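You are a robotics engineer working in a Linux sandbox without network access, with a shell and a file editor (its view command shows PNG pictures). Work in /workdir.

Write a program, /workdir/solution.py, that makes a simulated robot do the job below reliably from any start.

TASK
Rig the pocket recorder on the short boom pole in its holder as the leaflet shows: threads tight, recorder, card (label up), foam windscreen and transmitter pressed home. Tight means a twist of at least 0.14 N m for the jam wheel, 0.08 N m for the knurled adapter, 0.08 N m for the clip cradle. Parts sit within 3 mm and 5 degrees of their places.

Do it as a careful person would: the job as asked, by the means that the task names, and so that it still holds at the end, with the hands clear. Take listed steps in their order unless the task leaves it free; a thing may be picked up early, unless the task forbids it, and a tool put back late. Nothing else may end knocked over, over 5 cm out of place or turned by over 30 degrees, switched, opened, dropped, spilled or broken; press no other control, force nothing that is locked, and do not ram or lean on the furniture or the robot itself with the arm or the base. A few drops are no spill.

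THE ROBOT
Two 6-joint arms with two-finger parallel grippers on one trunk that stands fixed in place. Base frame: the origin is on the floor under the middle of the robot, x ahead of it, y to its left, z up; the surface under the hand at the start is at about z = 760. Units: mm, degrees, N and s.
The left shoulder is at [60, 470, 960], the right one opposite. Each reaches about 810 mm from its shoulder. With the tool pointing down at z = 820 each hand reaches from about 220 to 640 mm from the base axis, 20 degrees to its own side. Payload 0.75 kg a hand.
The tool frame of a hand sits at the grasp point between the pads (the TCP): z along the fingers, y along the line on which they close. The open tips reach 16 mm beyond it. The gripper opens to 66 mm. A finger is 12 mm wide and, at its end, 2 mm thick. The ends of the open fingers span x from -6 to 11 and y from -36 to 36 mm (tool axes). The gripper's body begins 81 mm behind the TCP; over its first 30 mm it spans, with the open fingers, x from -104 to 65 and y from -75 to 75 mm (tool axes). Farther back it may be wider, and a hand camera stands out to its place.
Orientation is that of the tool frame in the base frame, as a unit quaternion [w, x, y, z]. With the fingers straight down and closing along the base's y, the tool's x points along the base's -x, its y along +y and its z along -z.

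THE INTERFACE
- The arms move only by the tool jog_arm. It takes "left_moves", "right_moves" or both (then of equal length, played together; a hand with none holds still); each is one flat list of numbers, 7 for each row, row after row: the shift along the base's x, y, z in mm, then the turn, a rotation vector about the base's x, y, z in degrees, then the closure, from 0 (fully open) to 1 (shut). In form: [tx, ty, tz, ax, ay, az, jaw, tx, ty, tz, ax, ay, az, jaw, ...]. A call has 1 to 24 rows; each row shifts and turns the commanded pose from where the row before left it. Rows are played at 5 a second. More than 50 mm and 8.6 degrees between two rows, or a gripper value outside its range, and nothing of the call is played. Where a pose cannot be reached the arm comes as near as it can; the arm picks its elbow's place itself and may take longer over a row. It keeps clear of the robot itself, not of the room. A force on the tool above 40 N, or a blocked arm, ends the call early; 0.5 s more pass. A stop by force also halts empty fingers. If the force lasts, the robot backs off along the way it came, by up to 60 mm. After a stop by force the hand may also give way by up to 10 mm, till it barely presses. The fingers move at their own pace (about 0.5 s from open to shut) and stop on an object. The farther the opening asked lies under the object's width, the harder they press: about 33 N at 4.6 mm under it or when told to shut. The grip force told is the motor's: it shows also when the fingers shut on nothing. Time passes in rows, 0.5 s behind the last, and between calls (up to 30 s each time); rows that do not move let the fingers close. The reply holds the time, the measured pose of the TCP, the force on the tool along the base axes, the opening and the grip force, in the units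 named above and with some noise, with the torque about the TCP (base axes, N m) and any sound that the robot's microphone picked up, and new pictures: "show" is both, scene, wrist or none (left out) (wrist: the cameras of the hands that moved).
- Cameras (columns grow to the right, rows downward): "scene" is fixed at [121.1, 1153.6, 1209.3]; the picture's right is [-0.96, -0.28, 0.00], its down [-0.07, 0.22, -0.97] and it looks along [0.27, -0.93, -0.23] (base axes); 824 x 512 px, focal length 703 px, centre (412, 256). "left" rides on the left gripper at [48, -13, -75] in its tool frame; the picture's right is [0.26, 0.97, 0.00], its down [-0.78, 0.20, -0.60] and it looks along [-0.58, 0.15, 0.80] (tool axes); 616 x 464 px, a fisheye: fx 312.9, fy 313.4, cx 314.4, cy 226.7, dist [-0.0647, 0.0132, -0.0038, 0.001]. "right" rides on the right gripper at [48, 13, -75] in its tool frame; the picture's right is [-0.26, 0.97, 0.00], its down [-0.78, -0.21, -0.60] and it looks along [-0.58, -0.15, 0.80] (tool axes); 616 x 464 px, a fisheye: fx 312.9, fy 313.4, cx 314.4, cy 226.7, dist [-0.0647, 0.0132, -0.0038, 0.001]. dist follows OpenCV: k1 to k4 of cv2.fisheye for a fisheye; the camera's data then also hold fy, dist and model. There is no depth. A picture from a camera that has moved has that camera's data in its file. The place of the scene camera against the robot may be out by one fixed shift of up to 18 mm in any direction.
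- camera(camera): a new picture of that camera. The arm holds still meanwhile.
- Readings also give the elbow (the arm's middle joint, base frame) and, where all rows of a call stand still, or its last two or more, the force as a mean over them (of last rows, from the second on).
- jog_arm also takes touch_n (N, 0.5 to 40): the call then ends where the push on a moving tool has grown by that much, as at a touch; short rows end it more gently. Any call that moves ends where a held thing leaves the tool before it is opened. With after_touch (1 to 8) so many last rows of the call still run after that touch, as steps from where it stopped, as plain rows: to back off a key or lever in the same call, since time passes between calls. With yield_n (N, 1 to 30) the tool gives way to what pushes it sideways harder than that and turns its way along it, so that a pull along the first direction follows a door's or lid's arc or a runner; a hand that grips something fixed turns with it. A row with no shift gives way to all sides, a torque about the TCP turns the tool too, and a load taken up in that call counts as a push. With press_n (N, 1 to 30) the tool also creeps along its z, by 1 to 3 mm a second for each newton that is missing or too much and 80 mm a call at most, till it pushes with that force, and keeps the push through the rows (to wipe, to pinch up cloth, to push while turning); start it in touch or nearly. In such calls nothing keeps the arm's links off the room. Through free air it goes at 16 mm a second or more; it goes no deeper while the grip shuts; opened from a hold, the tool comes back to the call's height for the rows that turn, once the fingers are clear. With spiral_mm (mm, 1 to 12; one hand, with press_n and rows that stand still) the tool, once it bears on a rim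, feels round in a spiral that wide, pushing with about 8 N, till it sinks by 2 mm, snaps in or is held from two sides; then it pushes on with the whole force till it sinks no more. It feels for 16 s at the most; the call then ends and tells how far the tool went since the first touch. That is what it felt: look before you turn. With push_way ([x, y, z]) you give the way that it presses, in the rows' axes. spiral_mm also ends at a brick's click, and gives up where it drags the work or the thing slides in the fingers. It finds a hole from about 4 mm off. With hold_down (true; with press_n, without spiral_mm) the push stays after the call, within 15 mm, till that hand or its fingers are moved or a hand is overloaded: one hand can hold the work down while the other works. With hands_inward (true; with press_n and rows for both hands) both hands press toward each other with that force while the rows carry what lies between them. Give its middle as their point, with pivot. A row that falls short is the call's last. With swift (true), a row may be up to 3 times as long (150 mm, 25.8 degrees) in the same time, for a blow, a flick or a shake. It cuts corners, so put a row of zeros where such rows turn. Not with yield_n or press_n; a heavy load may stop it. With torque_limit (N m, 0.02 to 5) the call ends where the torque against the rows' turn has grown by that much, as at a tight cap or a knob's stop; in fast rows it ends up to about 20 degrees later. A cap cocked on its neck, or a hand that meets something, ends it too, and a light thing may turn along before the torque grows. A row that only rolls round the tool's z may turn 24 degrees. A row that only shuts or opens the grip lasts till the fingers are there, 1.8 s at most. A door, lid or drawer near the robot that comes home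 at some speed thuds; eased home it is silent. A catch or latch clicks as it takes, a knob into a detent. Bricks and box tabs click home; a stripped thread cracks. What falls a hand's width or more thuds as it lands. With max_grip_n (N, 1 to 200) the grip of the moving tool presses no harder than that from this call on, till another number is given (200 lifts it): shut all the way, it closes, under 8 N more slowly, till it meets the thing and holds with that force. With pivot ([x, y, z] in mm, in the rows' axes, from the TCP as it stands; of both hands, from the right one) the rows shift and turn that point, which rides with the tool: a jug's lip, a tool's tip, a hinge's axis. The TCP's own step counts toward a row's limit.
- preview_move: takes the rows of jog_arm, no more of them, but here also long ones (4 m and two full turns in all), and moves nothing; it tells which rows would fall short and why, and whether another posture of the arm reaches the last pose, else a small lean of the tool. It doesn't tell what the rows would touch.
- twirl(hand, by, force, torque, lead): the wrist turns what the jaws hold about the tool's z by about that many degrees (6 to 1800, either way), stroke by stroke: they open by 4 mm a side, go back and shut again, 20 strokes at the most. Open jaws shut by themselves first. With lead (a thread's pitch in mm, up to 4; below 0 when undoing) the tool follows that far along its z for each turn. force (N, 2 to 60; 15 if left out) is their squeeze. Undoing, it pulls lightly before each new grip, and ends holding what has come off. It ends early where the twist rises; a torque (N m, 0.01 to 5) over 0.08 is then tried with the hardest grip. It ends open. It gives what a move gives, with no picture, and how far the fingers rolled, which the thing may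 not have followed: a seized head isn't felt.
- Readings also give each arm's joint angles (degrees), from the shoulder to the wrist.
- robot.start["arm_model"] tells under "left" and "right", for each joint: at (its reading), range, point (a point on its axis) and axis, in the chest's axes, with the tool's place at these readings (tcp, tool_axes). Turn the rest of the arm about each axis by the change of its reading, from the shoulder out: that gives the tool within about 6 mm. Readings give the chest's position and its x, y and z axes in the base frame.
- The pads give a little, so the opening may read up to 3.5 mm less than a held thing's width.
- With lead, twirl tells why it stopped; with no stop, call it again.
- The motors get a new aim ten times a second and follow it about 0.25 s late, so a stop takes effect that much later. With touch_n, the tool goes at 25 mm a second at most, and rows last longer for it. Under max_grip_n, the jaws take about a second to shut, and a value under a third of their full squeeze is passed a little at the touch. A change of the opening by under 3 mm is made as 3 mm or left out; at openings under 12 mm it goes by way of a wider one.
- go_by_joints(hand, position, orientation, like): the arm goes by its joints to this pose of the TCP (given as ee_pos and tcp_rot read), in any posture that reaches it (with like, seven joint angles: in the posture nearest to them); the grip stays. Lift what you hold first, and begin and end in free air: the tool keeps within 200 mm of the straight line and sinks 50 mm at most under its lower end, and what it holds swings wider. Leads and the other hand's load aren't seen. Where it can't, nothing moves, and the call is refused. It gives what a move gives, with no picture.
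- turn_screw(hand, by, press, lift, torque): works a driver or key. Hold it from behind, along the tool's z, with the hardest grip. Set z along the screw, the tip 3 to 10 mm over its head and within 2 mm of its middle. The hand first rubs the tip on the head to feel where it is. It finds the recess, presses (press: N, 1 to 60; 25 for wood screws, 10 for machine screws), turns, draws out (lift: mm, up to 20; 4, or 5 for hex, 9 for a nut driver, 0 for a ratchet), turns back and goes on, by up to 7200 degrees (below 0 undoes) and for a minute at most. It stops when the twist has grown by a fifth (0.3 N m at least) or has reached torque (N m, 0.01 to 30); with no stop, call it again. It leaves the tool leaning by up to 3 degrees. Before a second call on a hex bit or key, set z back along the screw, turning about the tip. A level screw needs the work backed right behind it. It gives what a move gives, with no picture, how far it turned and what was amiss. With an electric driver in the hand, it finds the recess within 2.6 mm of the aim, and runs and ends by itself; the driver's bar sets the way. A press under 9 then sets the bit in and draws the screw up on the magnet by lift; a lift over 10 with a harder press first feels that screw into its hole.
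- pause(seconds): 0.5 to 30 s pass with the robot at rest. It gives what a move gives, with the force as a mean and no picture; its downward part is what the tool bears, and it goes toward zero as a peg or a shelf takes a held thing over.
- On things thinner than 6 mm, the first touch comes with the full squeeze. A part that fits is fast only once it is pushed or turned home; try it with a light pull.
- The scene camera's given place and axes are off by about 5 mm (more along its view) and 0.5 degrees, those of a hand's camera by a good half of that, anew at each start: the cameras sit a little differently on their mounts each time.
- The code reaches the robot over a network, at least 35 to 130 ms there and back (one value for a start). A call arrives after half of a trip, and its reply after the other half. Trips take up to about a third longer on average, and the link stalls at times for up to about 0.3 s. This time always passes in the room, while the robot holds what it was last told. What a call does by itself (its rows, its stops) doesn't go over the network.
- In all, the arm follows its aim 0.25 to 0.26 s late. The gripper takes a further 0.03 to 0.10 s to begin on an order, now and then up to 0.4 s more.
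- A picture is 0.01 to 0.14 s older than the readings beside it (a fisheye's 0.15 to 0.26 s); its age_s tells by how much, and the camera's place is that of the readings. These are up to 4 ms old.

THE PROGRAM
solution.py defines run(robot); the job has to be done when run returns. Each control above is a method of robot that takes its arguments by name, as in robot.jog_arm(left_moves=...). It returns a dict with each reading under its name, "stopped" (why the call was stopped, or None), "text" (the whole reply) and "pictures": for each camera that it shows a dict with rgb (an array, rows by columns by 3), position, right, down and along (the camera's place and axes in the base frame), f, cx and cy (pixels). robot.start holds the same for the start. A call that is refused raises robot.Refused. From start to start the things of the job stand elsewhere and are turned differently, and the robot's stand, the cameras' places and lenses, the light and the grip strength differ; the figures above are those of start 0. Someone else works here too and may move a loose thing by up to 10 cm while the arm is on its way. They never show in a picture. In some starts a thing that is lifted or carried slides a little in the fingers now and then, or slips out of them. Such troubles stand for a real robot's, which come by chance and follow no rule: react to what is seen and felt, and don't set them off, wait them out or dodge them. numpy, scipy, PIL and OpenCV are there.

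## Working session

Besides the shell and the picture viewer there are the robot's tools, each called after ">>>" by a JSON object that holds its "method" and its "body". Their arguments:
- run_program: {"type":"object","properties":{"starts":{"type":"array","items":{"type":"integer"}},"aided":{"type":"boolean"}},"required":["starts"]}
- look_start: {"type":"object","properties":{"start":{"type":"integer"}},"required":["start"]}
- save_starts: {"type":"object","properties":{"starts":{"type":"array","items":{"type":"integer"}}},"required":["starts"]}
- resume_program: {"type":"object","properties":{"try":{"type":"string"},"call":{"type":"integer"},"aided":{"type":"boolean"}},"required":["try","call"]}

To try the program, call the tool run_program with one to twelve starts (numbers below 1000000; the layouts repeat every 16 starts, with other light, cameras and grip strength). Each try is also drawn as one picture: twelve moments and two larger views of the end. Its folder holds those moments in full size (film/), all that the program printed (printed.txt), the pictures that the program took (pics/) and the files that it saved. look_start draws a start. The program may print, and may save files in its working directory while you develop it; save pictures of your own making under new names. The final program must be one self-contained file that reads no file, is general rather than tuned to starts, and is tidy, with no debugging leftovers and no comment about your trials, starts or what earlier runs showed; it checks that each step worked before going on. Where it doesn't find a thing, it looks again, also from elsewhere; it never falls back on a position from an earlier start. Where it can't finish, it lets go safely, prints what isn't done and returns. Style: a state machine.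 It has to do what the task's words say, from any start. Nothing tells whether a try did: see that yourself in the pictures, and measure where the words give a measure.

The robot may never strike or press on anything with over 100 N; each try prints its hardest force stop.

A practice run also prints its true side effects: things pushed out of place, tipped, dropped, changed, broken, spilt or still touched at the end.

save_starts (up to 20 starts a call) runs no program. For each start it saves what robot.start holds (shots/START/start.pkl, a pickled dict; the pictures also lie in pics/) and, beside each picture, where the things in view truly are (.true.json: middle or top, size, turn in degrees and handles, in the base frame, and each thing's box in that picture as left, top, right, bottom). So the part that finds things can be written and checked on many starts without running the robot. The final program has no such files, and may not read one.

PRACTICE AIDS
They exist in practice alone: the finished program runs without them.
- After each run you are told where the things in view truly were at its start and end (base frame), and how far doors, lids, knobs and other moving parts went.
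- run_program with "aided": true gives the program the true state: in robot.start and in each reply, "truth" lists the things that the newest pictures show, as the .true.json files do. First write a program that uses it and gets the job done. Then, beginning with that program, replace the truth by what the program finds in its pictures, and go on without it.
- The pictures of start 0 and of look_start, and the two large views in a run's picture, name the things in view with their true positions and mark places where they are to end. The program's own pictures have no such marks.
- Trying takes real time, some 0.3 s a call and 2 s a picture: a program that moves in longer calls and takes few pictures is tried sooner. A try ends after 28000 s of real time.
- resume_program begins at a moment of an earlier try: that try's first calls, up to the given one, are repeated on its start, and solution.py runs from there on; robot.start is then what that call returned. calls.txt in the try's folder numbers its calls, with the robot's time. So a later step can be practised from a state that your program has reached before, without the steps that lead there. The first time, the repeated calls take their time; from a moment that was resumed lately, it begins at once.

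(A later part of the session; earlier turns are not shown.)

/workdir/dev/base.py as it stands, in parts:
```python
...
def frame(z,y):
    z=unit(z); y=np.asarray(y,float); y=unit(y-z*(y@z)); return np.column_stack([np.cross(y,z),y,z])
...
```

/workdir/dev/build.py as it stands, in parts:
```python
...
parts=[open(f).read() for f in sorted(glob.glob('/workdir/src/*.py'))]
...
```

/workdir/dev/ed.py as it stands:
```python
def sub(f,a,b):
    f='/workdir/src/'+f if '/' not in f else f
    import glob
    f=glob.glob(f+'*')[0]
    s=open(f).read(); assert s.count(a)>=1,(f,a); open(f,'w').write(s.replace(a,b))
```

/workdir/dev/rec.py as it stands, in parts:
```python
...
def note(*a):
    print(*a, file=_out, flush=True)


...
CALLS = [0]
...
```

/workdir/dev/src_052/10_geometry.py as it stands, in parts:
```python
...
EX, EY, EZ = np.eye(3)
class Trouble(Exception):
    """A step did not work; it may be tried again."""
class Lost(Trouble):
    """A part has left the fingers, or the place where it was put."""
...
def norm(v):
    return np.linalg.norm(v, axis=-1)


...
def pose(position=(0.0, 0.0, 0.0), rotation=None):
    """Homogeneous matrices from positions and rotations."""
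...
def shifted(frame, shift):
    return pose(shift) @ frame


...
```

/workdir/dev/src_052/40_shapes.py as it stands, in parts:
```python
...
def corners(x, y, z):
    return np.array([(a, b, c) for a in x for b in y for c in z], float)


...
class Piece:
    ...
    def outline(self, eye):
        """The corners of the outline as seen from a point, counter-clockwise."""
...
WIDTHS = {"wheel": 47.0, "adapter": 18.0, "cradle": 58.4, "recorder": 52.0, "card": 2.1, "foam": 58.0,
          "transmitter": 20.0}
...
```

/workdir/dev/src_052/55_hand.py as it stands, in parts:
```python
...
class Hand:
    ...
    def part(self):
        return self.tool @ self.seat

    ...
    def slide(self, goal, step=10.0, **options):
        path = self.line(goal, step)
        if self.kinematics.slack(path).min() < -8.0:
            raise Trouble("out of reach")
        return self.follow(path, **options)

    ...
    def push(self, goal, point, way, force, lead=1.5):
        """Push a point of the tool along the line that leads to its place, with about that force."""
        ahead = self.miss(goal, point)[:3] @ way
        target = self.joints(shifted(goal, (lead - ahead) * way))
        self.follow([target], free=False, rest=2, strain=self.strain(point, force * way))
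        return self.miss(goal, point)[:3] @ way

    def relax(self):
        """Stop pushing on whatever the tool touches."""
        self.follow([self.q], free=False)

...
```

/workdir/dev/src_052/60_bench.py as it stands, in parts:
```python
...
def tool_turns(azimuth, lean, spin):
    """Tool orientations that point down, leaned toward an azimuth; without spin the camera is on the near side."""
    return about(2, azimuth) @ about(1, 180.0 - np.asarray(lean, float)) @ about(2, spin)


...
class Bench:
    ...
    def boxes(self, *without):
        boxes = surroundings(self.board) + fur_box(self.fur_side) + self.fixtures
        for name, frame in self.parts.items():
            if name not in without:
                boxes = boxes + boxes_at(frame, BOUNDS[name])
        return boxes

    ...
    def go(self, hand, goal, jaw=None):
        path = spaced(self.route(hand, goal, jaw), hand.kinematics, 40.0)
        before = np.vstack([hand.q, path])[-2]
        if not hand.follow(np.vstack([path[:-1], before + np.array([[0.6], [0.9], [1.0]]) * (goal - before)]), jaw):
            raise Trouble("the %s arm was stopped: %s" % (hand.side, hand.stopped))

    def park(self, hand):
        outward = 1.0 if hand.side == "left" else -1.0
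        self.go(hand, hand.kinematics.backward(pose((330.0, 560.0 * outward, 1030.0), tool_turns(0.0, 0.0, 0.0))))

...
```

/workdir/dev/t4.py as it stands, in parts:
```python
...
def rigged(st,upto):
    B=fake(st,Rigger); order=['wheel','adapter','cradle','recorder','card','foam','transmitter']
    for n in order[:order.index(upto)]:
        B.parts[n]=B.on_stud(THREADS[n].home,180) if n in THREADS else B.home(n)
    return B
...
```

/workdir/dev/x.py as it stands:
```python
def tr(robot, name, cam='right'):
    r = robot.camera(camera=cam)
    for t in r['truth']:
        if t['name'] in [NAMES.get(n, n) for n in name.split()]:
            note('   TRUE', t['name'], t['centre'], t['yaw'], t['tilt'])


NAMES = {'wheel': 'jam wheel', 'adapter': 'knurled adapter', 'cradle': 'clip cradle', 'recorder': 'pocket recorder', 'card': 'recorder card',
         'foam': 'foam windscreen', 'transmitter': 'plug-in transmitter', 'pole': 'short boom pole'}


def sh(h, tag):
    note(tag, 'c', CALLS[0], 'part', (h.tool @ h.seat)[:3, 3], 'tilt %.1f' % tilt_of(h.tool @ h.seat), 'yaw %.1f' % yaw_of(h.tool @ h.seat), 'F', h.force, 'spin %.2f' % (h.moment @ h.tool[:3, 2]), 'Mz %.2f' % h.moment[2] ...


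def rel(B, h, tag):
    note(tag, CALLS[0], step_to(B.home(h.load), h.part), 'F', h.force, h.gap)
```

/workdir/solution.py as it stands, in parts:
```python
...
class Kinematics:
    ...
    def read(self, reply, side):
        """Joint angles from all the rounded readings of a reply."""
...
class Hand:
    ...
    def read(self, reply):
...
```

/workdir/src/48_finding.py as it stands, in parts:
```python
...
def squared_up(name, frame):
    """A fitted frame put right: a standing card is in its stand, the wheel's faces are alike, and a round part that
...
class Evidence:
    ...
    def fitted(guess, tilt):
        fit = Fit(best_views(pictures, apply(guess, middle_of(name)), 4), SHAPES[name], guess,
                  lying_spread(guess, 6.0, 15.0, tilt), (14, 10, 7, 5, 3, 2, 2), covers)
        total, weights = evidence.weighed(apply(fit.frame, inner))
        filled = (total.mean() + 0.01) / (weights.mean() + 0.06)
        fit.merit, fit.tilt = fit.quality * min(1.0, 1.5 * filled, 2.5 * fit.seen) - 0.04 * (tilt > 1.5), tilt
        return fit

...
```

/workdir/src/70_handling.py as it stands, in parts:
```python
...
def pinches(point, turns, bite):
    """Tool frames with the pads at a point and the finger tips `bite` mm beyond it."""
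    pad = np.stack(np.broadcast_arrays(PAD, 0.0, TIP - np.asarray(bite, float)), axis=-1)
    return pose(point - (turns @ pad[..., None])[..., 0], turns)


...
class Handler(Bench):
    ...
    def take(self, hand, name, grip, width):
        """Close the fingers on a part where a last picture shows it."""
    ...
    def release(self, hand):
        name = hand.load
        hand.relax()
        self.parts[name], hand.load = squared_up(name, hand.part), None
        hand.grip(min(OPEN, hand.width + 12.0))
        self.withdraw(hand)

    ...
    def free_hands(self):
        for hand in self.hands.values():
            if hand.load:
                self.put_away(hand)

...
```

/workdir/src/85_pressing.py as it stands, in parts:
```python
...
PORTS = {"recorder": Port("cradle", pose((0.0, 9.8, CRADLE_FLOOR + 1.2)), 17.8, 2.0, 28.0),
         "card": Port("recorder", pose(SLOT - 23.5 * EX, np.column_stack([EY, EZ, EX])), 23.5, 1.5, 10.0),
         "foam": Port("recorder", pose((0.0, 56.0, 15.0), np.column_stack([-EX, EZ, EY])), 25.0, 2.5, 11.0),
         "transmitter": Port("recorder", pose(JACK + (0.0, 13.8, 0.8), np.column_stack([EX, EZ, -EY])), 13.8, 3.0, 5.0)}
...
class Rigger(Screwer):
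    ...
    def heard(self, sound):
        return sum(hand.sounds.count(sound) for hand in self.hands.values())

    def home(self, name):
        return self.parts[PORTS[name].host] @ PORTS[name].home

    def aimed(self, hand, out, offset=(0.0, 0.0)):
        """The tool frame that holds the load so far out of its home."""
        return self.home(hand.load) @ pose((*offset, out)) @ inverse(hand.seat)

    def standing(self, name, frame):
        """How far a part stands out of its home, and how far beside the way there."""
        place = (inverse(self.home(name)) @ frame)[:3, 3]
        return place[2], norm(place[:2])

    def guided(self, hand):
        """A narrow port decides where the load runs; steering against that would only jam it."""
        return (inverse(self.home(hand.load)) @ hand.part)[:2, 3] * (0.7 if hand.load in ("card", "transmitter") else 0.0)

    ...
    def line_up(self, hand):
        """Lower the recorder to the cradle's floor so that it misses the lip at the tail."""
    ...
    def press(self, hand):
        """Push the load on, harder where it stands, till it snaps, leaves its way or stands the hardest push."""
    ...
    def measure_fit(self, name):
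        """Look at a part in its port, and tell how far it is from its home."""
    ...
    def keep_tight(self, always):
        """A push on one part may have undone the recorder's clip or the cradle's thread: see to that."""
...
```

```bash
cd /workdir/dev; cp -r ../src src_053; cat > e.py <<'EOF'
from ed import sub
sub('45','''            self.count = len(offset)

''','''            self.count = len(offset)

    @property
    def support(self):
        """For choosing between fits that show different amounts of their outline."""
        return (self.quality - 0.35) * self.count

''')
sub('48','''    """The ends of the transmitter are told apart by the plug, those of a lying card by its clipped corner, and the
    faces of the recorder by its keys."""''','''    """The ends of the transmitter are told apart by the plug, those of a lying card by its clipped corner, those of
    the adapter by screw and bore, and the faces of the recorder by its keys."""''')
sub('48','''    if name not in ("card", "recorder") or frame[2, 2] > 0.9:''','''    if name not in ("adapter", "card", "recorder") or frame[2, 2] > 0.9:''')
sub('48','''    return max(fits, key=lambda fit: (fit.quality - 0.35) * fit.count).frame''','''    return squared_up(name, max(fits, key=lambda fit: fit.support).frame)''')
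sub('70','''        return pinches((0.0, 0.0, 28.0), turns, 3.0), lean / 40.0''','''        return pinches(np.multiply.outer(29.0 + 3.0 * np.sin(np.radians(lean)), EZ), turns, 3.0), lean / 40.0''')
sub('85','''23.5, 1.5, 10.0),''','''23.5, 1.5, 7.0),''')
sub('85','''        """Fetch a part and start it in its port."""
        if name not in self.fitted:
            self.snapped.discard(name)
            self.pressed.discard(name)
            self.keep_tight(False)
''','''        """Fetch a part and start it in its port."""
        if self.jostled:
            self.free_hands()
            (self.measure_recorder if "recorder" in self.fitted else self.tighten_cradle)()
            self.jostled = False
        if name != "recorder":
            self.keep_tight(False)
        if name not in self.fitted:
            self.snapped.discard(name)
            self.pressed.discard(name)
''')
sub('85','''    def press(self, hand):
        """Push the load on, harder where it stands, till it snaps, leaves its way or stands the hardest push."""
        name, port, way = hand.load, PORTS[hand.load], -self.home(hand.load)[:3, 2]
        force, snaps, offset = 0.5 * port.touch, self.heard("snap"), self.guided(hand)
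        out, beside = self.standing(name, hand.part)
        while force <= port.force and out > -4.0 and beside < 5.0 and self.heard("snap") == snaps:
            hand.push(self.aimed(hand, 0.0, offset), hand.seat[:3, 3], way, force, np.clip(out, 1.0, 3.0))
            rel(self, hand, 'press %g' % force)
            before, (out, beside) = out, self.standing(name, hand.part)
            force += max(1.0, port.force / 10.0) * (before - out < 0.7)

    def touch(self, hand, name, way):
        """Set the shut finger tips on the outer end of a fitted part. Gives their place and the point that touches."""
        azimuth, lean, spin = corners(np.arange(0, 360, 15), np.arange(30, 91, 10), np.arange(0, 360, 45)).T
        turns = tool_turns(azimuth, lean, spin)
        turns = turns[turns[:, :, 2] @ way > 0.55]
''','''    def press(self, hand, name, goal, point):
        """Push a point of the tool on toward its place, harder where it stands, till the part snaps, leaves its way
        or stands the hardest push."""
        port, way = PORTS[name], -self.home(name)[:3, 2]
        force, snaps, miss = 0.5 * port.touch, self.heard("snap"), hand.miss(goal, point)[:3]
        while force <= port.force and miss @ way > -4.0 and norm(np.cross(miss, way)) < 5.0 and self.heard("snap") == snaps:
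            hand.push(goal, point, way, force, np.clip(miss @ way, 1.0, 3.0))
            before, miss = miss, hand.miss(goal, point)[:3]
            note('press %g' % force, CALLS[0], round(miss @ way, 1), miss - (miss @ way) * way, 'F', hand.force, hand.gap)
            force += max(1.0, port.force / 10.0) * ((before - miss) @ way < 0.7)

    def touch(self, hand, name, way):
        """Set the shut finger tips on the outer end of a fitted part. Gives their place and the point that touches.
        The card's thin end is met only with level fingers, best with their width upright."""
        azimuth, lean, spin = corners(np.arange(0, 360, 15), np.arange(30, 91, 10), np.arange(0, 360, 45)).T
        turns, thin = tool_turns(azimuth, lean, spin), name == "card"
        turns = turns[(turns[:, :, 2] @ way > 0.55) & (np.abs(turns[:, 2, :2]).max(axis=1) >= 0.99 * thin)]
''')
sub('85','''self.boxes(name)) + 1.5 * turns[:, :, 2] @ way
''','''self.boxes(name)) + 1.5 * turns[:, :, 2] @ way + thin * np.abs(turns[:, 2, 0])
''')
sub('85','''    def press_between(self):''','''    def press_card(self, hand):
        """Push on the card's end with the shut finger tips, which leaves it free to run straight."""
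        way = -self.home("card")[:3, 2]
        self.make_way(hand)
        goal, tip = self.touch(hand, "card", way)
        self.press(hand, "card", shifted(goal, self.standing("card", self.parts["card"])[0] * way), tip)
        hand.relax()
        hand.slide(shifted(hand.tool, -30.0 * way))

    def press_between(self):''')
sub('85','''        snaps = self.heard("snap")
        nose, tail''','''        snaps = self.heard("snap")
        self.make_way(right)
        nose, tail''')
sub('60','''    def travel(self, hand, goal, jaw=None):
        """Go to a posture through free air, with the other hand out of the way."""
        for side in self.out - {hand.side}:
            self.park(self.hands[side])
        self.out = {hand.side}
        self.go(hand, goal, jaw)
''','''    def make_way(self, hand):
        for side in self.out - {hand.side}:
            self.park(self.hands[side])
        self.out = {hand.side}

    def travel(self, hand, goal, jaw=None):
        """Go to a posture through free air, with the other hand out of the way."""
        self.make_way(hand)
        self.go(hand, goal, jaw)
''')
sub('85','''        self.fitted.discard("recorder")
        raise Lost("the recorder was not seen in the cradle")''','''        self.fitted.discard("recorder")
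        self.pressed.discard("recorder")
        raise Lost("the recorder was not seen in the cradle")''')
sub('85','''key=lambda fit: fit.quality)
            note('fit',''','''key=lambda fit: fit.support)
            note('fit',''')
sub('85','''        return self.measure_fit(name) < (2.5 if name in self.snapped else 1.2 if pressed_twice else -np.inf)''',
'''        out = self.measure_fit(name)
        return out < 2.5 if name in self.snapped else pressed_twice and abs(out) < 1.0''')
sub('85','''        """Press a started part home, taking hold of it anew if need be, and see that it is there."""''',
'''        """Press a started part home and see that it is there. One that was let go is taken anew or pushed on its end."""''')
sub('85','''            if not hand.load and name != "transmitter":
                self.fitted.discard(name)
                self.take(hand, name, grip, WIDTHS[name])
            if hand.load:
                if name == "recorder":
                    self.line_up(hand)
                self.press(hand)
                self.release(hand)
''','''            if not hand.load and name in ("recorder", "foam"):
                self.fitted.discard(name)
                self.take(hand, name, grip, WIDTHS[name])
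            if hand.load:
                if name == "recorder":
                    self.line_up(hand)
                self.press(hand, name, self.aimed(hand, 0.0, self.guided(hand)), hand.seat[:3, 3])
                self.release(hand)
            elif name == "card":
                self.press_card(hand)
''')
sub('85','''                raise Trouble("the %s is not home" % name)''','''                raise Lost("the %s is not home" % name)''')
sub('85','''        if self.jostled:
            self.free_hands()
            (self.measure_recorder if "recorder" in self.fitted else self.tighten_cradle)()
            self.jostled = False
        if "recorder" not in self.fitted:
            return
        out, beside = self.standing("recorder", self.parts["recorder"])
        if self.heard("pop") > self.pops or out > 2.5 or beside > 5.0:''','''        out, beside = self.standing("recorder", self.parts["recorder"])
        if "recorder" not in self.pressed or self.heard("pop") > self.pops or out > 2.5 or beside > 5.0:''')
EOF
python e.py; grep -n "class Lost" -A3 ../src/*.py; grep -n "class Slid" -A3 ../src/*.py; cat t4.py | head -40
```

```text
../src/10_geometry.py:24:class Lost(Trouble):
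../src/10_geometry.py-25-    """A part has left the fingers, or the place where it was put."""
../src/10_geometry.py-26-
../src/10_geometry.py-27-
../src/10_geometry.py:28:class Slid(Trouble):
../src/10_geometry.py-29-    """A part sits so badly in the fingers that it has to be set down and taken anew."""
../src/10_geometry.py-30-
../src/10_geometry.py-31-
from lib import *
import sys
def rigged(st,upto):
    B=fake(st,Rigger); order=['wheel','adapter','cradle','recorder','card','foam','transmitter']
    for n in order[:order.index(upto)]:
        B.parts[n]=B.on_stud(THREADS[n].home,180) if n in THREADS else B.home(n)
    return B
def ways_of(B,name):
    if name in THREADS:
        thread=THREADS[name]
        steps = ((thread.rim + 25.0, 0.0), (thread.rim, 0.0), (thread.entry, FIRST_TURN / 2), (thread.entry, FIRST_TURN))
        yaws = [CRADLE_YAW] if name == "cradle" else np.arange(0.0, 360.0, 15.0)
        return np.array([[B.on_stud(z, yaw - turned) for z, turned in steps] for yaw in yaws]),()
    return np.array([[B.home(name) @ pose(out * EZ) for out in (PORTS[name].depth + 22.0, PORTS[name].depth, 0.0)]]),(PORTS[name].host,'cradle')
def chain(B,name):
    ways,without=ways_of(B,name); out=[]; t=time.time()
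    for k in range(5):
        try: hand,grip,width,way,place=B.plan(name,ways,without)
        except Trouble as e: out.append('FAIL'); break
        out.append('%s%d%s'%(hand.side[0],width,'!' if way is not None else '>'+str(place[2,:3].round().astype(int)).replace(' ','')))
        if way is not None: break
        B.parts[name]=squared_up(name,place)
    return ' '.join(out)+' (%.0fs)'%(time.time()-t)
if __name__=='__main__':
    rng=np.random.default_rng(0)
    for st in (0,1,2,3,4,7,8,9,10,12):
        out=[]
        for up in (EY,-EY):
            for k in range(2):
                B=rigged(st,'card'); B.upset.add('card'); p=B.parts['card'][:2,3]+(42,rng.uniform(-10,30))
                B.parts['card']=resting('card',up,p,rng.uniform(0,360)); out.append(chain(B,'card'))
        print(st,' | '.join(out))
```

```bash
cd /workdir/dev; cat > t40.py <<'EOF'
from t4 import *
class Stop(Exception): pass
def go(self,*a): raise Stop()
Rigger.go=go
for st in range(16):
    B=rigged(st,'foam')
    for out in (2,15):
        B.parts['card']=B.home('card')@pose(out*EZ)
        try: B.touch(B.hands['right'],'card',-B.home('card')[:3,2])
        except Stop: pass
        except Trouble as e: print(e)
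EOF
python t40.py; cat e47.py; cat build.py
```

```text
touch right [1. 0. 0.] [ 0.  0. -1.] 5.216667175292969
touch right [1. 0. 0.] [ 0.  0. -1.] 5.7
touch right [1. 0. 0.] [ 0.  0. -1.] 5.216667175292969
touch right [1. 0. 0.] [ 0.  0. -1.] 5.7
touch right [1. 0. 0.] [ 0.  0. -1.] 5.216667175292969
touch right [1. 0. 0.] [ 0.  0. -1.] 5.7
touch right [1. 0. 0.] [-0.  0.  1.] 5.216667175292969
touch right [1. 0. 0.] [-0.  0.  1.] 5.7
touch right [1. 0. 0.] [ 0.  0. -1.] 5.216667175292969
touch right [1. 0. 0.] [ 0.  0. -1.] 5.7
touch right [1. 0. 0.] [ 0.  0. -1.] 5.216667175292969
touch right [1. 0. 0.] [ 0.  0. -1.] 5.7
touch right [1. 0. 0.] [-0.  0.  1.] 5.216667175292969
touch right [1. 0. 0.] [-0.  0.  1.] 5.7
touch right [1. 0. 0.] [ 0.  0. -1.] 5.216667175292969
touch right [1. 0. 0.] [ 0.  0. -1.] 5.7
touch right [0.97 0.26 0.  ] [ 0.  0. -1.] 5.1414620263293624
touch right [0.97 0.26 0.  ] [ 0.  0. -1.] 5.648888739433603
touch right [0.97 0.26 0.  ] [-0.  0.  1.] 5.154480576998707
touch right [ 0.97 -0.26  0.  ] [ 0. -0. -1.] 5.629814074119907
touch right [0.97 0.26 0.  ] [-0.  0.  1.] 5.154480576998707
touch right [ 0.97 -0.26  0.  ] [ 0. -0. -1.] 5.648888739433603
touch right [0.97 0.26 0.  ] [-0.  0.  1.] 5.154480576998707
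touch right [ 0.97 -0.26  0.  ] [ 0. -0. -1.] 5.6321305000367525
touch right [1. 0. 0.] [-0.  0.  1.] 5.216667175292969
touch right [1. 0. 0.] [-0.  0.  1.] 5.7
touch right [0.97 0.26 0.  ] [-0.  0.  1.] 5.154480576998707
touch right [ 0.97 -0.26  0.  ] [ 0. -0. -1.] 5.648888739433603
touch right [1. 0. 0.] [ 0.  0. -1.] 5.216667175292969
touch right [1. 0. 0.] [ 0.  0. -1.] 5.7
touch right [0.97 0.26 0.  ] [-0.  0.  1.] 5.154480576998707
touch right [ 0.97 -0.26  0.  ] [ 0. -0. -1.] 5.626980774487979
def experiment(robot):
    ROBOT.append(robot)
    B = Rigger(robot)
    STATES["tighten the cradle"] = (Rigger.tighten_cradle, (), "end", "start the cradle")
    STATES["end"] = (Rigger.clear_hands, (), None, None)
    print('stuck', work(B, "find the parts"))
import glob,sys,base64,zlib
parts=[open(f).read() for f in sorted(glob.glob('/workdir/src/*.py'))]
for f in sys.argv[1:]:
    if ':' in f:
        run,call=f.split(':'); d=glob.glob(f'/workdir/runs/{run}*')[0]
        parts.append('RESUMED_AT=%s\nSTATE=%r'%(call,base64.b64encode(zlib.compress(open(f'{d}/state_{call}.pkl','rb').read())).decode()))
    else: parts.append(open(f).read())
open('/workdir/solution.py','w').write('\n\n\n'.join(p.strip('\n') for p in parts)+'\n')
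```

```bash
cd /workdir/dev; cat > e48.py <<'EOF'
_press = Rigger.press


def _short_press(self, hand, name, goal, point):
    """test only: leave the card standing out, so that the finger tip push is exercised"""
    if name == "card" and hand.load:
        stop = np.random.default_rng(int(hand.time * 10)).uniform(3.0, 15.0)
        way = -self.home(name)[:3, 2]
        for _ in range(8):
            if hand.miss(goal, point)[:3] @ way < stop + 1.0:
                break
            hand.push(goal, point, way, 1.0, 2.0)
        note('SHORT', stop, hand.miss(goal, point)[:3] @ way)
        return
    _press(self, hand, name, goal, point)


Rigger.press = _short_press
EOF
python build.py rec.py x.py e48.py; python -c "import ast;ast.parse(open('/workdir/solution.py').read())"
```

```text
(no output)
```

>>> {"method": "run_program", "body": {"starts": [68,69,70,71,72,73,74,75], "aided": true}}

```text
start 68: the program ran to its end; ended at 1806 s after 1221 calls; force stops 0; side effects: none; picture: runs/054_start68/film.png
truly, at the start (base frame, mm): jam wheel middle [335.0, 183.0, 776.0], turned -141.0 degrees; knurled adapter middle [260.0, 136.0, 780.0], turned 18.0 degrees; clip cradle middle [276.0, 324.0, 791.0], turned -11.0 degrees; pocket recorder middle [414.0, -220.0, 786.0], turned 142.0 degrees; recorder card middle [288.0, -330.0, 789.0], turned -90.0 degrees; foam windscreen middle [438.0, -350.0, 792.0], turned -90.0 degrees; plug-in transmitter middle [275.0, -210.0, 779.0], turned -90.0 degrees; short boom pole middle [438.0, 107.0, 821.0], turned 180.0 degrees; work board middle [363.0, -50.0, 773.0], turned -90.0 degrees; fur windscreen middle [570.0, -73.0, 812.0], turned 12.0 degrees; leaflet middle [624.0, 291.0, 893.0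], turned -88.0 degrees; lock wheel middle [676.0, -54.0, 800.0], turned to 0.0 degrees (shut 0.0, open 180.0); cable tie strap middle [718.0, 30.0, 806.0], turned to -0.0 degrees (shut 0.0, open 80.0); audio recorder middle [659.0, -105.0, 801.0], turned 12.0 degrees; microphone cable middle [714.0, 1.0, 810.0]; card flap middle [672.0, -116.0, 836.0], turned to 0.9 degrees (shut 0.0, open 140.0)
truly, at the end (base frame, mm): jam wheel middle [441.0, -49.0, 861.0], turned -87.0 degrees; knurled adapter middle [441.0, -49.0, 878.0], turned -22.0 degrees; clip cradle middle [441.0, -46.0, 902.0], turned -179.0 degrees; pocket recorder middle [441.0, -57.0, 918.0], turned -180.0 degrees; recorder card middle [424.0, -81.0, 919.0], turned 90.0 degrees; foam windscreen middle [442.0, -138.0, 918.0], turned -180.0 degrees; plug-in transmitter middle [441.0, 11.0, 922.0], turned -179.0 degrees; rail clamp middle [570.0, -580.0, 798.0], slid to -0.0 (shut -35.0, open 135.0); desk stand clutch middle [610.0, -810.0, 886.0], turned to 0.0 degrees (shut 0.0, open 120.0); desk stand column middle [610.0, -810.0, 868.0], slid to -0.0 (shut 0.0, open 65.0); leaflet middle [624.0, 291.0, 893.0], turned -88.0 degrees
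truly, parts that move: lock wheel turns from 0 (shut) to 180 (open) degrees: 0 at the start, 0 to 0 on the way, 0 at the end; cable tie strap turns from 0 (shut) to 80 (open) degrees: -0 at the start, -0 to -0 on the way, -0 at the end; card flap turns from 0 (shut) to 140 (open) degrees: 0.9 at the start, 0.9 to 0.9 on the way, 0.9 at the end; rail clamp slides from -35 (shut) to 135 (open) mm: -0 at the start, -0 to -0 on the way, -0 at the end; clapper stick turns from 0 (shut) to 45 (open) degrees: 0 at the start, 0 to 0 on the way, 0 at the end; big lock collar turns from 0 (shut) to 120 (open) degrees: 0 at the start, 0 to 0 on the way, 0 at the end; small lock collar turns from 0 (shut) to 120 (open) degrees: 0 at the start, 0 to 0 on the way, 0 at the end; red wing screw turns from 0 (shut) to 120 (open) degrees: 0 at the start, 0 to 0 on the way, 0 at the end
start the cradle: the cradle slipped out of the fingers
press the card home: the card is not home
press the card home: the card is not home
The recorder is rigged.

start 69: the program ran to its end; ended at 1856 s after 1236 calls; force stops 0; side effects: none; picture: runs/054_start69/film.png
truly, at the start (base frame, mm): jam wheel middle [310.0, 80.0, 776.0], turned -45.0 degrees; knurled adapter middle [401.0, 350.0, 780.0], turned 24.0 degrees; clip cradle middle [346.0, 280.0, 790.0], turned -90.0 degrees; pocket recorder middle [344.0, -36.0, 786.0], turned -72.0 degrees; recorder card middle [338.0, -280.0, 789.0], turned -90.0 degrees; foam windscreen middle [488.0, -300.0, 792.0], turned -90.0 degrees; plug-in transmitter middle [325.0, -160.0, 779.0], turned -90.0 degrees; work board middle [413.0, 0.0, 773.0], turned -90.0 degrees; fur windscreen middle [615.0, -88.0, 812.0],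 turned 10.0 degrees; short boom pole middle [488.0, 157.0, 821.0], turned 180.0 degrees; audio recorder middle [703.0, -122.0, 801.0], turned 10.0 degrees; card flap middle [715.0, -133.0, 836.0], turned to 0.9 degrees (shut 0.0, open 140.0)
truly, at the end (base frame, mm): jam wheel middle [489.0, 0.0, 861.0], turned -60.0 degrees; knurled adapter middle [489.0, 0.0, 878.0], turned 71.0 degrees; clip cradle middle [489.0, 3.0, 902.0], turned -179.0 degrees; pocket recorder middle [489.0, -8.0, 918.0], turned -180.0 degrees; recorder card middle [472.0, -32.0, 919.0], turned 90.0 degrees; foam windscreen middle [489.0, -89.0, 918.0], turned -180.0 degrees; plug-in transmitter middle [489.0, 60.0, 922.0], turned -180.0 degrees; rail clamp middle [620.0, -530.0, 798.0], slid to -0.0 (shut -35.0, open 135.0); desk stand clutch middle [660.0, -760.0, 886.0], turned to 0.0 degrees (shut 0.0, open 120.0); desk stand column middle [660.0, -760.0, 868.0], slid to -0.0 (shut 0.0, open 65.0)
truly, parts that move: card flap turns from 0 (shut) to 140 (open) degrees: 0.9 at the start, 0.9 to 0.9 on the way, 0.9 at the end; rail clamp slides from -35 (shut) to 135 (open) mm: -0 at the start, -0 to -0 on the way, -0 at the end; desk stand clutch turns from 0 (shut) to 120 (open) degrees: 0 at the start, 0 to 0 on the way, 0 at the end; desk stand column slides from 0 (shut) to 65 (open) mm: -0 at the start, -0 to -0 on the way, -0 at the end; big lock collar turns from 0 (shut) to 120 (open) degrees: 0 at the start, 0 to 0 on the way, 0 at the end; cable tie strap turns from 0 (shut) to 80 (open) degrees: -0 at the start, -0 to -0 on the way, -0 at the end; small lock collar turns from 0 (shut) to 120 (open) degrees: 0 at the start, 0 to 0 on the way, 0 at the end; lock wheel turns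 from 0 (shut) to 180 (open) degrees: 0 at the start, 0 to 0 on the way, 0 at the end
press the card home: the card is not home
The recorder is rigged.

start 70: the program ran to its end; ended at 1604 s after 997 calls; force stops 0; side effects: none; picture: runs/054_start70/film.png
truly, at the start (base frame, mm): jam wheel middle [323.0, -220.0, 776.0], turned -96.0 degrees; knurled adapter middle [352.0, 64.0, 780.0], turned 8.0 degrees; clip cradle middle [359.0, 142.0, 790.0], turned -86.0 degrees; pocket recorder middle [469.0, -306.0, 786.0], turned 23.0 degrees; recorder card middle [338.0, -430.0, 789.0], turned -90.0 degrees; foam windscreen middle [488.0, -450.0, 792.0], turned -90.0 degrees; plug-in transmitter middle [325.0, -310.0, 779.0], turned -90.0 degrees; short boom pole middle [488.0, 8.0, 821.0], turned -180.0 degrees; work board middle [413.0, -150.0, 773.0], turned -90.0 degrees; fur windscreen middle [625.0, -177.0, 812.0], turned 11.0 degrees; leaflet middle [684.0, 187.0, 893.0], turned -89.0 degrees
truly, at the end (base frame, mm): jam wheel middle [489.0, -150.0, 861.0], turned -81.0 degrees; knurled adapter middle [489.0, -150.0, 878.0], turned 180.0 degrees; clip cradle middle [489.0, -148.0, 902.0], turned -180.0 degrees; pocket recorder middle [489.0, -159.0, 918.0], turned 180.0 degrees; recorder card middle [471.0, -182.0, 919.0], turned 90.0 degrees; foam windscreen middle [488.0, -239.0, 918.0], turned 180.0 degrees; plug-in transmitter middle [489.0, -91.0, 922.0], turned 180.0 degrees; rail clamp middle [620.0, -680.0, 798.0], slid to -0.0 (shut -35.0, open 135.0); clapperboard middle [668.0, 573.0, 770.0], turned -82.0 degrees
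truly, parts that move: rail clamp slides from -35 (shut) to 135 (open) mm: -0 at the start, -0 to -0 on the way, -0 at the end; big lock collar turns from 0 (shut) to 120 (open) degrees: 0 at the start, 0 to 0 on the way, 0 at the end; small lock collar turns from 0 (shut) to 120 (open) degrees: 0 at the start, 0 to 0 on the way, 0 at the end; cable tie strap turns from 0 (shut) to 80 (open) degrees: -0 at the start, -0 to -0 on the way, -0 at the end; lock wheel turns from 0 (shut) to 180 (open) degrees: 0 at the start, 0 to 0 on the way, 0 at the end; level rocker turns from 0 (shut) to 8 (open) degrees: -0 at the start, -0 to -0 on the way, -0 at the end; record key slides from 0 (shut) to 1 (open) mm: -0 at the start, -0 to -0 on the way, -0 at the end; play key slides from 0 (shut) to 1 (open) mm: -0 at the start, -0 to -0 on the way, -0 at the end
press the card home: the card is not home
press the card home: the card is not home
The recorder is rigged.

start 71: the program ran to its end; ended at 1660 s after 1122 calls; force stops 0; side effects: none; picture: runs/054_start71/film.png
truly, at the start (base frame, mm): jam wheel middle [325.0, 307.0, 776.0], turned -74.0 degrees; knurled adapter middle [328.0, 252.0, 780.0], turned -84.0 degrees; clip cradle middle [361.0, 25.0, 791.0], turned 137.0 degrees; pocket recorder middle [416.0, -212.0, 786.0], turned -152.0 degrees; recorder card middle [338.0, -330.0, 789.0], turned -90.0 degrees; foam windscreen middle [488.0, -350.0, 792.0], turned -90.0 degrees; plug-in transmitter middle [325.0, -210.0, 779.0], turned -90.0 degrees; short boom pole middle [488.0, 107.0, 821.0], turned 180.0 degrees; work board middle [413.0, -50.0, 773.0], turned -90.0 degrees; fur windscreen middle [617.0, -95.0, 812.0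], turned 10.0 degrees
truly, at the end (base frame, mm): jam wheel middle [490.0, -50.0, 861.0], turned -154.0 degrees; knurled adapter middle [490.0, -50.0, 878.0], turned 92.0 degrees; clip cradle middle [490.0, -47.0, 902.0], turned -180.0 degrees; pocket recorder middle [490.0, -58.0, 918.0], turned 180.0 degrees; recorder card middle [473.0, -82.0, 919.0], turned 90.0 degrees; foam windscreen middle [490.0, -139.0, 918.0], turned 180.0 degrees; plug-in transmitter middle [491.0, 10.0, 922.0], turned 180.0 degrees; rail clamp middle [620.0, -580.0, 798.0], slid to -0.0 (shut -35.0, open 135.0); desk stand clutch middle [660.0, -810.0, 886.0], turned to 0.0 degrees (shut 0.0, open 120.0); desk stand column middle [660.0, -810.0, 868.0], slid to -0.0 (shut 0.0, open 65.0)
truly, parts that move: rail clamp slides from -35 (shut) to 135 (open) mm: -0 at the start, -0 to -0 on the way, -0 at the end; big lock collar turns from 0 (shut) to 120 (open) degrees: 0 at the start, 0 to 0 on the way, 0 at the end; small lock collar turns from 0 (shut) to 120 (open) degrees: 0 at the start, 0 to 0 on the way, 0 at the end; cable tie strap turns from 0 (shut) to 80 (open) degrees: -0 at the start, -0 to -0 on the way, -0 at the end; level rocker turns from 0 (shut) to 8 (open) degrees: -0 at the start, -0 to -0 on the way, -0 at the end; lock wheel turns from 0 (shut) to 180 (open) degrees: 0 at the start, 0 to 0 on the way, 0 at the end; record key slides from 0 (shut) to 1 (open) mm: -0 at the start, -0 to -0 on the way, -0 at the end; play key slides from 0 (shut) to 1 (open) mm: -0 at the start, -0 to -0 on the way, -0 at the end
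press the card home: the card is not home
press the card home: the card is not home
The recorder is rigged.

start 72: the program ran to its end; ended at 2483 s after 1464 calls; force stops 0; side effects: none; picture: runs/054_start72/film.png
truly, at the start (base frame, mm): jam wheel middle [312.0, 169.0, 776.0], turned -129.0 degrees; knurled adapter middle [401.0, 97.0, 780.0], turned -113.0 degrees; clip cradle middle [356.0, 303.0, 791.0], turned -153.0 degrees; pocket recorder middle [449.0, -101.0, 786.0], turned -105.0 degrees; recorder card middle [338.0, -180.0, 789.0], turned -90.0 degrees; foam windscreen middle [488.0, -200.0, 792.0], turned -90.0 degrees; plug-in transmitter middle [325.0, -60.0, 779.0], turned -90.0 degrees; work board middle [413.0, 100.0, 773.0], turned -90.0 degrees; short boom pole middle [488.0, 257.0, 821.0], turned 180.0 degrees; fur windscreen middle [652.0, 57.0, 812.0], turned 14.0 degrees; audio recorder middle [743.0, 30.0, 801.0], turned 14.0 degrees; card flap middle [756.0, 20.0, 836.0], turned to 0.9 degrees (shut 0.0, open 140.0)
truly, at the end (base frame, mm): jam wheel middle [486.0, 98.0, 861.0], turned 131.0 degrees; knurled adapter middle [486.0, 98.0, 878.0], turned -48.0 degrees; clip cradle middle [486.0, 101.0, 902.0], turned -165.0 degrees; pocket recorder middle [489.0, 90.0, 918.0], turned -165.0 degrees; recorder card middle [477.0, 63.0, 919.0], turned 104.0 degrees; foam windscreen middle [489.0, -201.0, 792.0], turned -90.0 degrees; plug-in transmitter middle [326.0, -61.0, 779.0], turned -90.0 degrees; desk stand clutch middle [660.0, -660.0, 886.0], turned to 0.0 degrees (shut 0.0, open 120.0); red wing screw middle [620.0, -487.0, 796.0], turned to 0.0 degrees (shut 0.0, open 120.0); desk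 stand column middle [660.0, -660.0, 868.0], slid to -0.0 (shut 0.0, open 65.0); rail clamp middle [620.0, -430.0, 798.0], slid to -0.0 (shut -35.0, open 135.0); short boom pole middle [488.0, 256.0, 821.0], turned 179.0 degrees; leaflet middle [690.0, 424.0, 893.0], turned -86.0 degrees; desk stand middle [660.0, -660.0, 816.0], turned -90.0 degrees
truly, parts that move: card flap turns from 0 (shut) to 140 (open) degrees: 0.9 at the start, 0.9 to 0.9 on the way, 0.9 at the end; desk stand clutch turns from 0 (shut) to 120 (open) degrees: 0 at the start, 0 to 0 on the way, 0 at the end; red wing screw turns from 0 (shut) to 120 (open) degrees: 0 at the start, 0 to 0 on the way, 0 at the end; rail clamp slides from -35 (shut) to 135 (open) mm: -0 at the start, -0 to -0 on the way, -0 at the end; cable tie strap turns from 0 (shut) to 80 (open) degrees: -0 at the start, -0 to -0 on the way, -0 at the end; lock wheel turns from 0 (shut) to 180 (open) degrees: 0 at the start, 0 to 0 on the way, 0 at the end; desk stand column slides from 0 (shut) to 65 (open) mm: -0 at the start, -0 to -0 on the way, -0 at the end; level rocker turns from 0 (shut) to 8 (open) degrees: -0 at the start, -0 to -0 on the way, -0 at the end
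start the adapter: the adapter did not catch its thread
press the card home: the card is not home
press the card home: the card was not seen in its place
set in the card: the fingers did not get round the card
set in the card: the fingers did not get round the card
set in the card: the card was not found
set in the card: the card is no longer where it was
set in the card: no grip reaches the card
set in the card: the card is no longer where it was
Not done: set in the card, press the card home, set on the foam, press the foam home, set in the transmitter, press the transmitter home, leave the rig tight

start 73: the program ran to its end; ended at 1506 s after 992 calls; force stops 0; side effects: none; picture: runs/054_start73/film.png
truly, at the start (base frame, mm): jam wheel middle [324.0, -268.0, 776.0], turned 143.0 degrees; knurled adapter middle [305.0, -195.0, 780.0], turned 99.0 degrees; clip cradle middle [312.0, 143.0, 791.0], turned -40.0 degrees; pocket recorder middle [398.0, -386.0, 786.0], turned 71.0 degrees; recorder card middle [288.0, -480.0, 789.0], turned -90.0 degrees; foam windscreen middle [438.0, -500.0, 792.0], turned -90.0 degrees; plug-in transmitter middle [275.0, -360.0, 779.0], turned -90.0 degrees; clapperboard middle [620.0, 461.0, 770.0], turned -83.0 degrees; fur windscreen middle [565.0, -288.0, 812.0], turned 10.0 degrees; work board middle [363.0, -200.0, 773.0], turned -90.0 degrees; level rocker middle [638.0, -322.0, 837.0], turned to -0.0 degrees (shut 0.0, open 8.0); clapper stick middle [729.0, 474.0, 769.0], turned to 0.0 degrees (shut 0.0, open 45.0); card flap middle [665.0, -333.0, 836.0], turned to 0.9 degrees (shut 0.0, open 140.0); record key middle [660.0, -345.0, 821.0], slid to -0.0 (shut 0.0, open 1.0)
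truly, at the end (base frame, mm): jam wheel middle [438.0, -200.0, 861.0], turned 21.0 degrees; knurled adapter middle [438.0, -200.0, 878.0], turned 138.0 degrees; clip cradle middle [438.0, -197.0, 902.0], turned 180.0 degrees; pocket recorder middle [438.0, -208.0, 918.0], turned 180.0 degrees; recorder card middle [420.0, -232.0, 919.0], turned 89.0 degrees; foam windscreen middle [437.0, -289.0, 918.0], turned 180.0 degrees; plug-in transmitter middle [439.0, -140.0, 922.0], turned 180.0 degrees; rail clamp middle [570.0, -730.0, 798.0], slid to -0.0 (shut -35.0, open 135.0); fur windscreen middle [565.0, -288.0, 812.0], turned 10.0 degrees; clapperboard middle [620.0, 461.0, 770.0], turned -83.0 degrees; level rocker middle [638.0, -322.0, 837.0], turned to -0.0 degrees (shut 0.0, open 8.0); record key middle [660.0, -345.0, 821.0], slid to -0.0 (shut 0.0, open 1.0); work board middle [363.0, -200.0, 773.0], turned -90.0 degrees; card flap middle [665.0, -333.0, 836.0], turned to 0.9 degrees (shut 0.0, open 140.0)
truly, parts that move: level rocker turns from 0 (shut) to 8 (open) degrees: -0 at the start, -0 to -0 on the way, -0 at the end; clapper stick turns from 0 (shut) to 45 (open) degrees: 0 at the start, 0 to 0 on the way, 0 at the end; card flap turns from 0 (shut) to 140 (open) degrees: 0.9 at the start, 0.9 to 0.9 on the way, 0.9 at the end; record key slides from 0 (shut) to 1 (open) mm: -0 at the start, -0 to -0 on the way, -0 at the end; rail clamp slides from -35 (shut) to 135 (open) mm: -0 at the start, -0 to -0 on the way, -0 at the end; cable tie strap turns from 0 (shut) to 80 (open) degrees: -0 at the start, -0 to -0 on the way, -0 at the end; small lock collar turns from 0 (shut) to 120 (open) degrees: 0 at the start, 0 to 0 on the way, 0 at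 the end; big lock collar turns from 0 (shut) to 120 (open) degrees: 0 at the start, 0 to 0 on the way, 0 at the end
press the card home: the card is not home
The recorder is rigged.

start 74: the program ran to its end; ended at 1504 s after 1026 calls; force stops 0; side effects: none; picture: runs/054_start74/film.png
truly, at the start (base frame, mm): jam wheel middle [312.0, -226.0, 776.0], turned -165.0 degrees; knurled adapter middle [267.0, -158.0, 780.0], turned 52.0 degrees; clip cradle middle [338.0, 187.0, 791.0], turned 3.0 degrees; pocket recorder middle [373.0, -333.0, 786.0], turned -9.0 degrees; recorder card middle [288.0, -430.0, 789.0], turned -90.0 degrees; foam windscreen middle [438.0, -450.0, 792.0], turned -90.0 degrees; plug-in transmitter middle [275.0, -310.0, 779.0], turned -90.0 degrees; short boom pole middle [438.0, 7.0, 821.0], turned 180.0 degrees; work board middle [363.0, -150.0, 773.0], turned -90.0 degrees; leaflet middle [625.0, 139.0, 893.0], turned -89.0 degrees; fur windscreen middle [565.0, -225.0, 812.0], turned 11.0 degrees; rail clamp middle [570.0, -680.0, 798.0], slid to -0.0 (shut -35.0, open 135.0)
truly, at the end (base frame, mm): jam wheel middle [440.0, -150.0, 861.0], turned -179.0 degrees; knurled adapter middle [440.0, -150.0, 878.0], turned 168.0 degrees; clip cradle middle [440.0, -147.0, 902.0], turned 180.0 degrees; pocket recorder middle [439.0, -158.0, 918.0], turned 180.0 degrees; recorder card middle [420.0, -181.0, 919.0], turned 90.0 degrees; foam windscreen middle [439.0, -238.0, 918.0], turned 180.0 degrees; plug-in transmitter middle [440.0, -90.0, 922.0], turned 179.0 degrees; rail clamp middle [570.0, -680.0, 798.0], slid to -0.0 (shut -35.0, open 135.0)
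truly, parts that move: rail clamp slides from -35 (shut) to 135 (open) mm: -0 at the start, -0 to -0 on the way, -0 at the end; big lock collar turns from 0 (shut) to 120 (open) degrees: 0 at the start, 0 to 0 on the way, 0 at the end; small lock collar turns from 0 (shut) to 120 (open) degrees: 0 at the start, 0 to 0 on the way, 0 at the end; cable tie strap turns from 0 (shut) to 80 (open) degrees: -0 at the start, -0 to -0 on the way, -0 at the end; red wing screw turns from 0 (shut) to 120 (open) degrees: 0 at the start, 0 to 0 on the way, 0 at the end; desk stand clutch turns from 0 (shut) to 120 (open) degrees: 0 at the start, 0 to 0 on the way, 0 at the end; desk stand column slides from 0 (shut) to 65 (open) mm: -0 at the start, -0 to -0 on the way, -0 at the end; menu key slides from 0 (shut) to 1 (open) mm: -0 at the start, -0 to -0 on the way, -0 at the end
press the card home: the card is not home
press the card home: the card is not home
The recorder is rigged.

start 75: the program ran to its end; ended at 1376 s after 928 calls; force stops 0; side effects: none; picture: runs/054_start75/film.png
truly, at the start (base frame, mm): jam wheel middle [293.0, -74.0, 776.0], turned -134.0 degrees; knurled adapter middle [325.0, -160.0, 780.0], turned -6.0 degrees; clip cradle middle [284.0, 64.0, 790.0], turned -56.0 degrees; pocket recorder middle [380.0, -334.0, 786.0], turned -177.0 degrees; recorder card middle [288.0, -480.0, 789.0], turned -90.0 degrees; foam windscreen middle [438.0, -500.0, 792.0], turned -90.0 degrees; plug-in transmitter middle [275.0, -360.0, 779.0], turned -90.0 degrees; clapperboard middle [600.0, 476.0, 770.0], turned -81.0 degrees; clapper stick middle [708.0, 493.0, 769.0], turned to 0.0 degrees (shut 0.0, open 45.0); work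 board middle [363.0, -200.0, 773.0], turned -90.0 degrees; fur windscreen middle [572.0, -275.0, 812.0], turned 12.0 degrees
truly, at the end (base frame, mm): jam wheel middle [439.0, -200.0, 861.0], turned -104.0 degrees; knurled adapter middle [439.0, -200.0, 878.0], turned -174.0 degrees; clip cradle middle [439.0, -198.0, 902.0], turned 180.0 degrees; pocket recorder middle [439.0, -209.0, 918.0], turned 180.0 degrees; recorder card middle [421.0, -232.0, 919.0], turned 90.0 degrees; foam windscreen middle [439.0, -289.0, 918.0], turned 180.0 degrees; plug-in transmitter middle [439.0, -141.0, 922.0], turned 180.0 degrees; rail clamp middle [570.0, -730.0, 798.0], slid to -0.0 (shut -35.0, open 135.0); clapperboard middle [600.0, 476.0, 770.0], turned -81.0 degrees; fur windscreen middle [572.0, -275.0, 812.0], turned 12.0 degrees; work board middle [363.0, -200.0, 773.0], turned -90.0 degrees; level rocker middle [646.0, -307.0, 837.0], turned to -0.0 degrees (shut 0.0, open 8.0)
truly, parts that move: clapper stick turns from 0 (shut) to 45 (open) degrees: 0 at the start, 0 to 0 on the way, 0 at the end; rail clamp slides from -35 (shut) to 135 (open) mm: -0 at the start, -0 to -0 on the way, -0 at the end; big lock collar turns from 0 (shut) to 120 (open) degrees: 0 at the start, 0 to 0 on the way, 0 at the end; small lock collar turns from 0 (shut) to 120 (open) degrees: 0 at the start, 0 to 0 on the way, 0 at the end; cable tie strap turns from 0 (shut) to 80 (open) degrees: -0 at the start, -0 to -0 on the way, -0 at the end; lock wheel turns from 0 (shut) to 180 (open) degrees: 0 at the start, 0 to 0 on the way, 0 at the end; record key slides from 0 (shut) to 1 (open) mm: -0 at the start, -0 to -0 on the way, -0 at the end; play key slides from 0 (shut) to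 1 (open) mm: -0 at the start, -0 to -0 on the way, -0 at the end
press the card home: the card is not home
The recorder is rigged.
```

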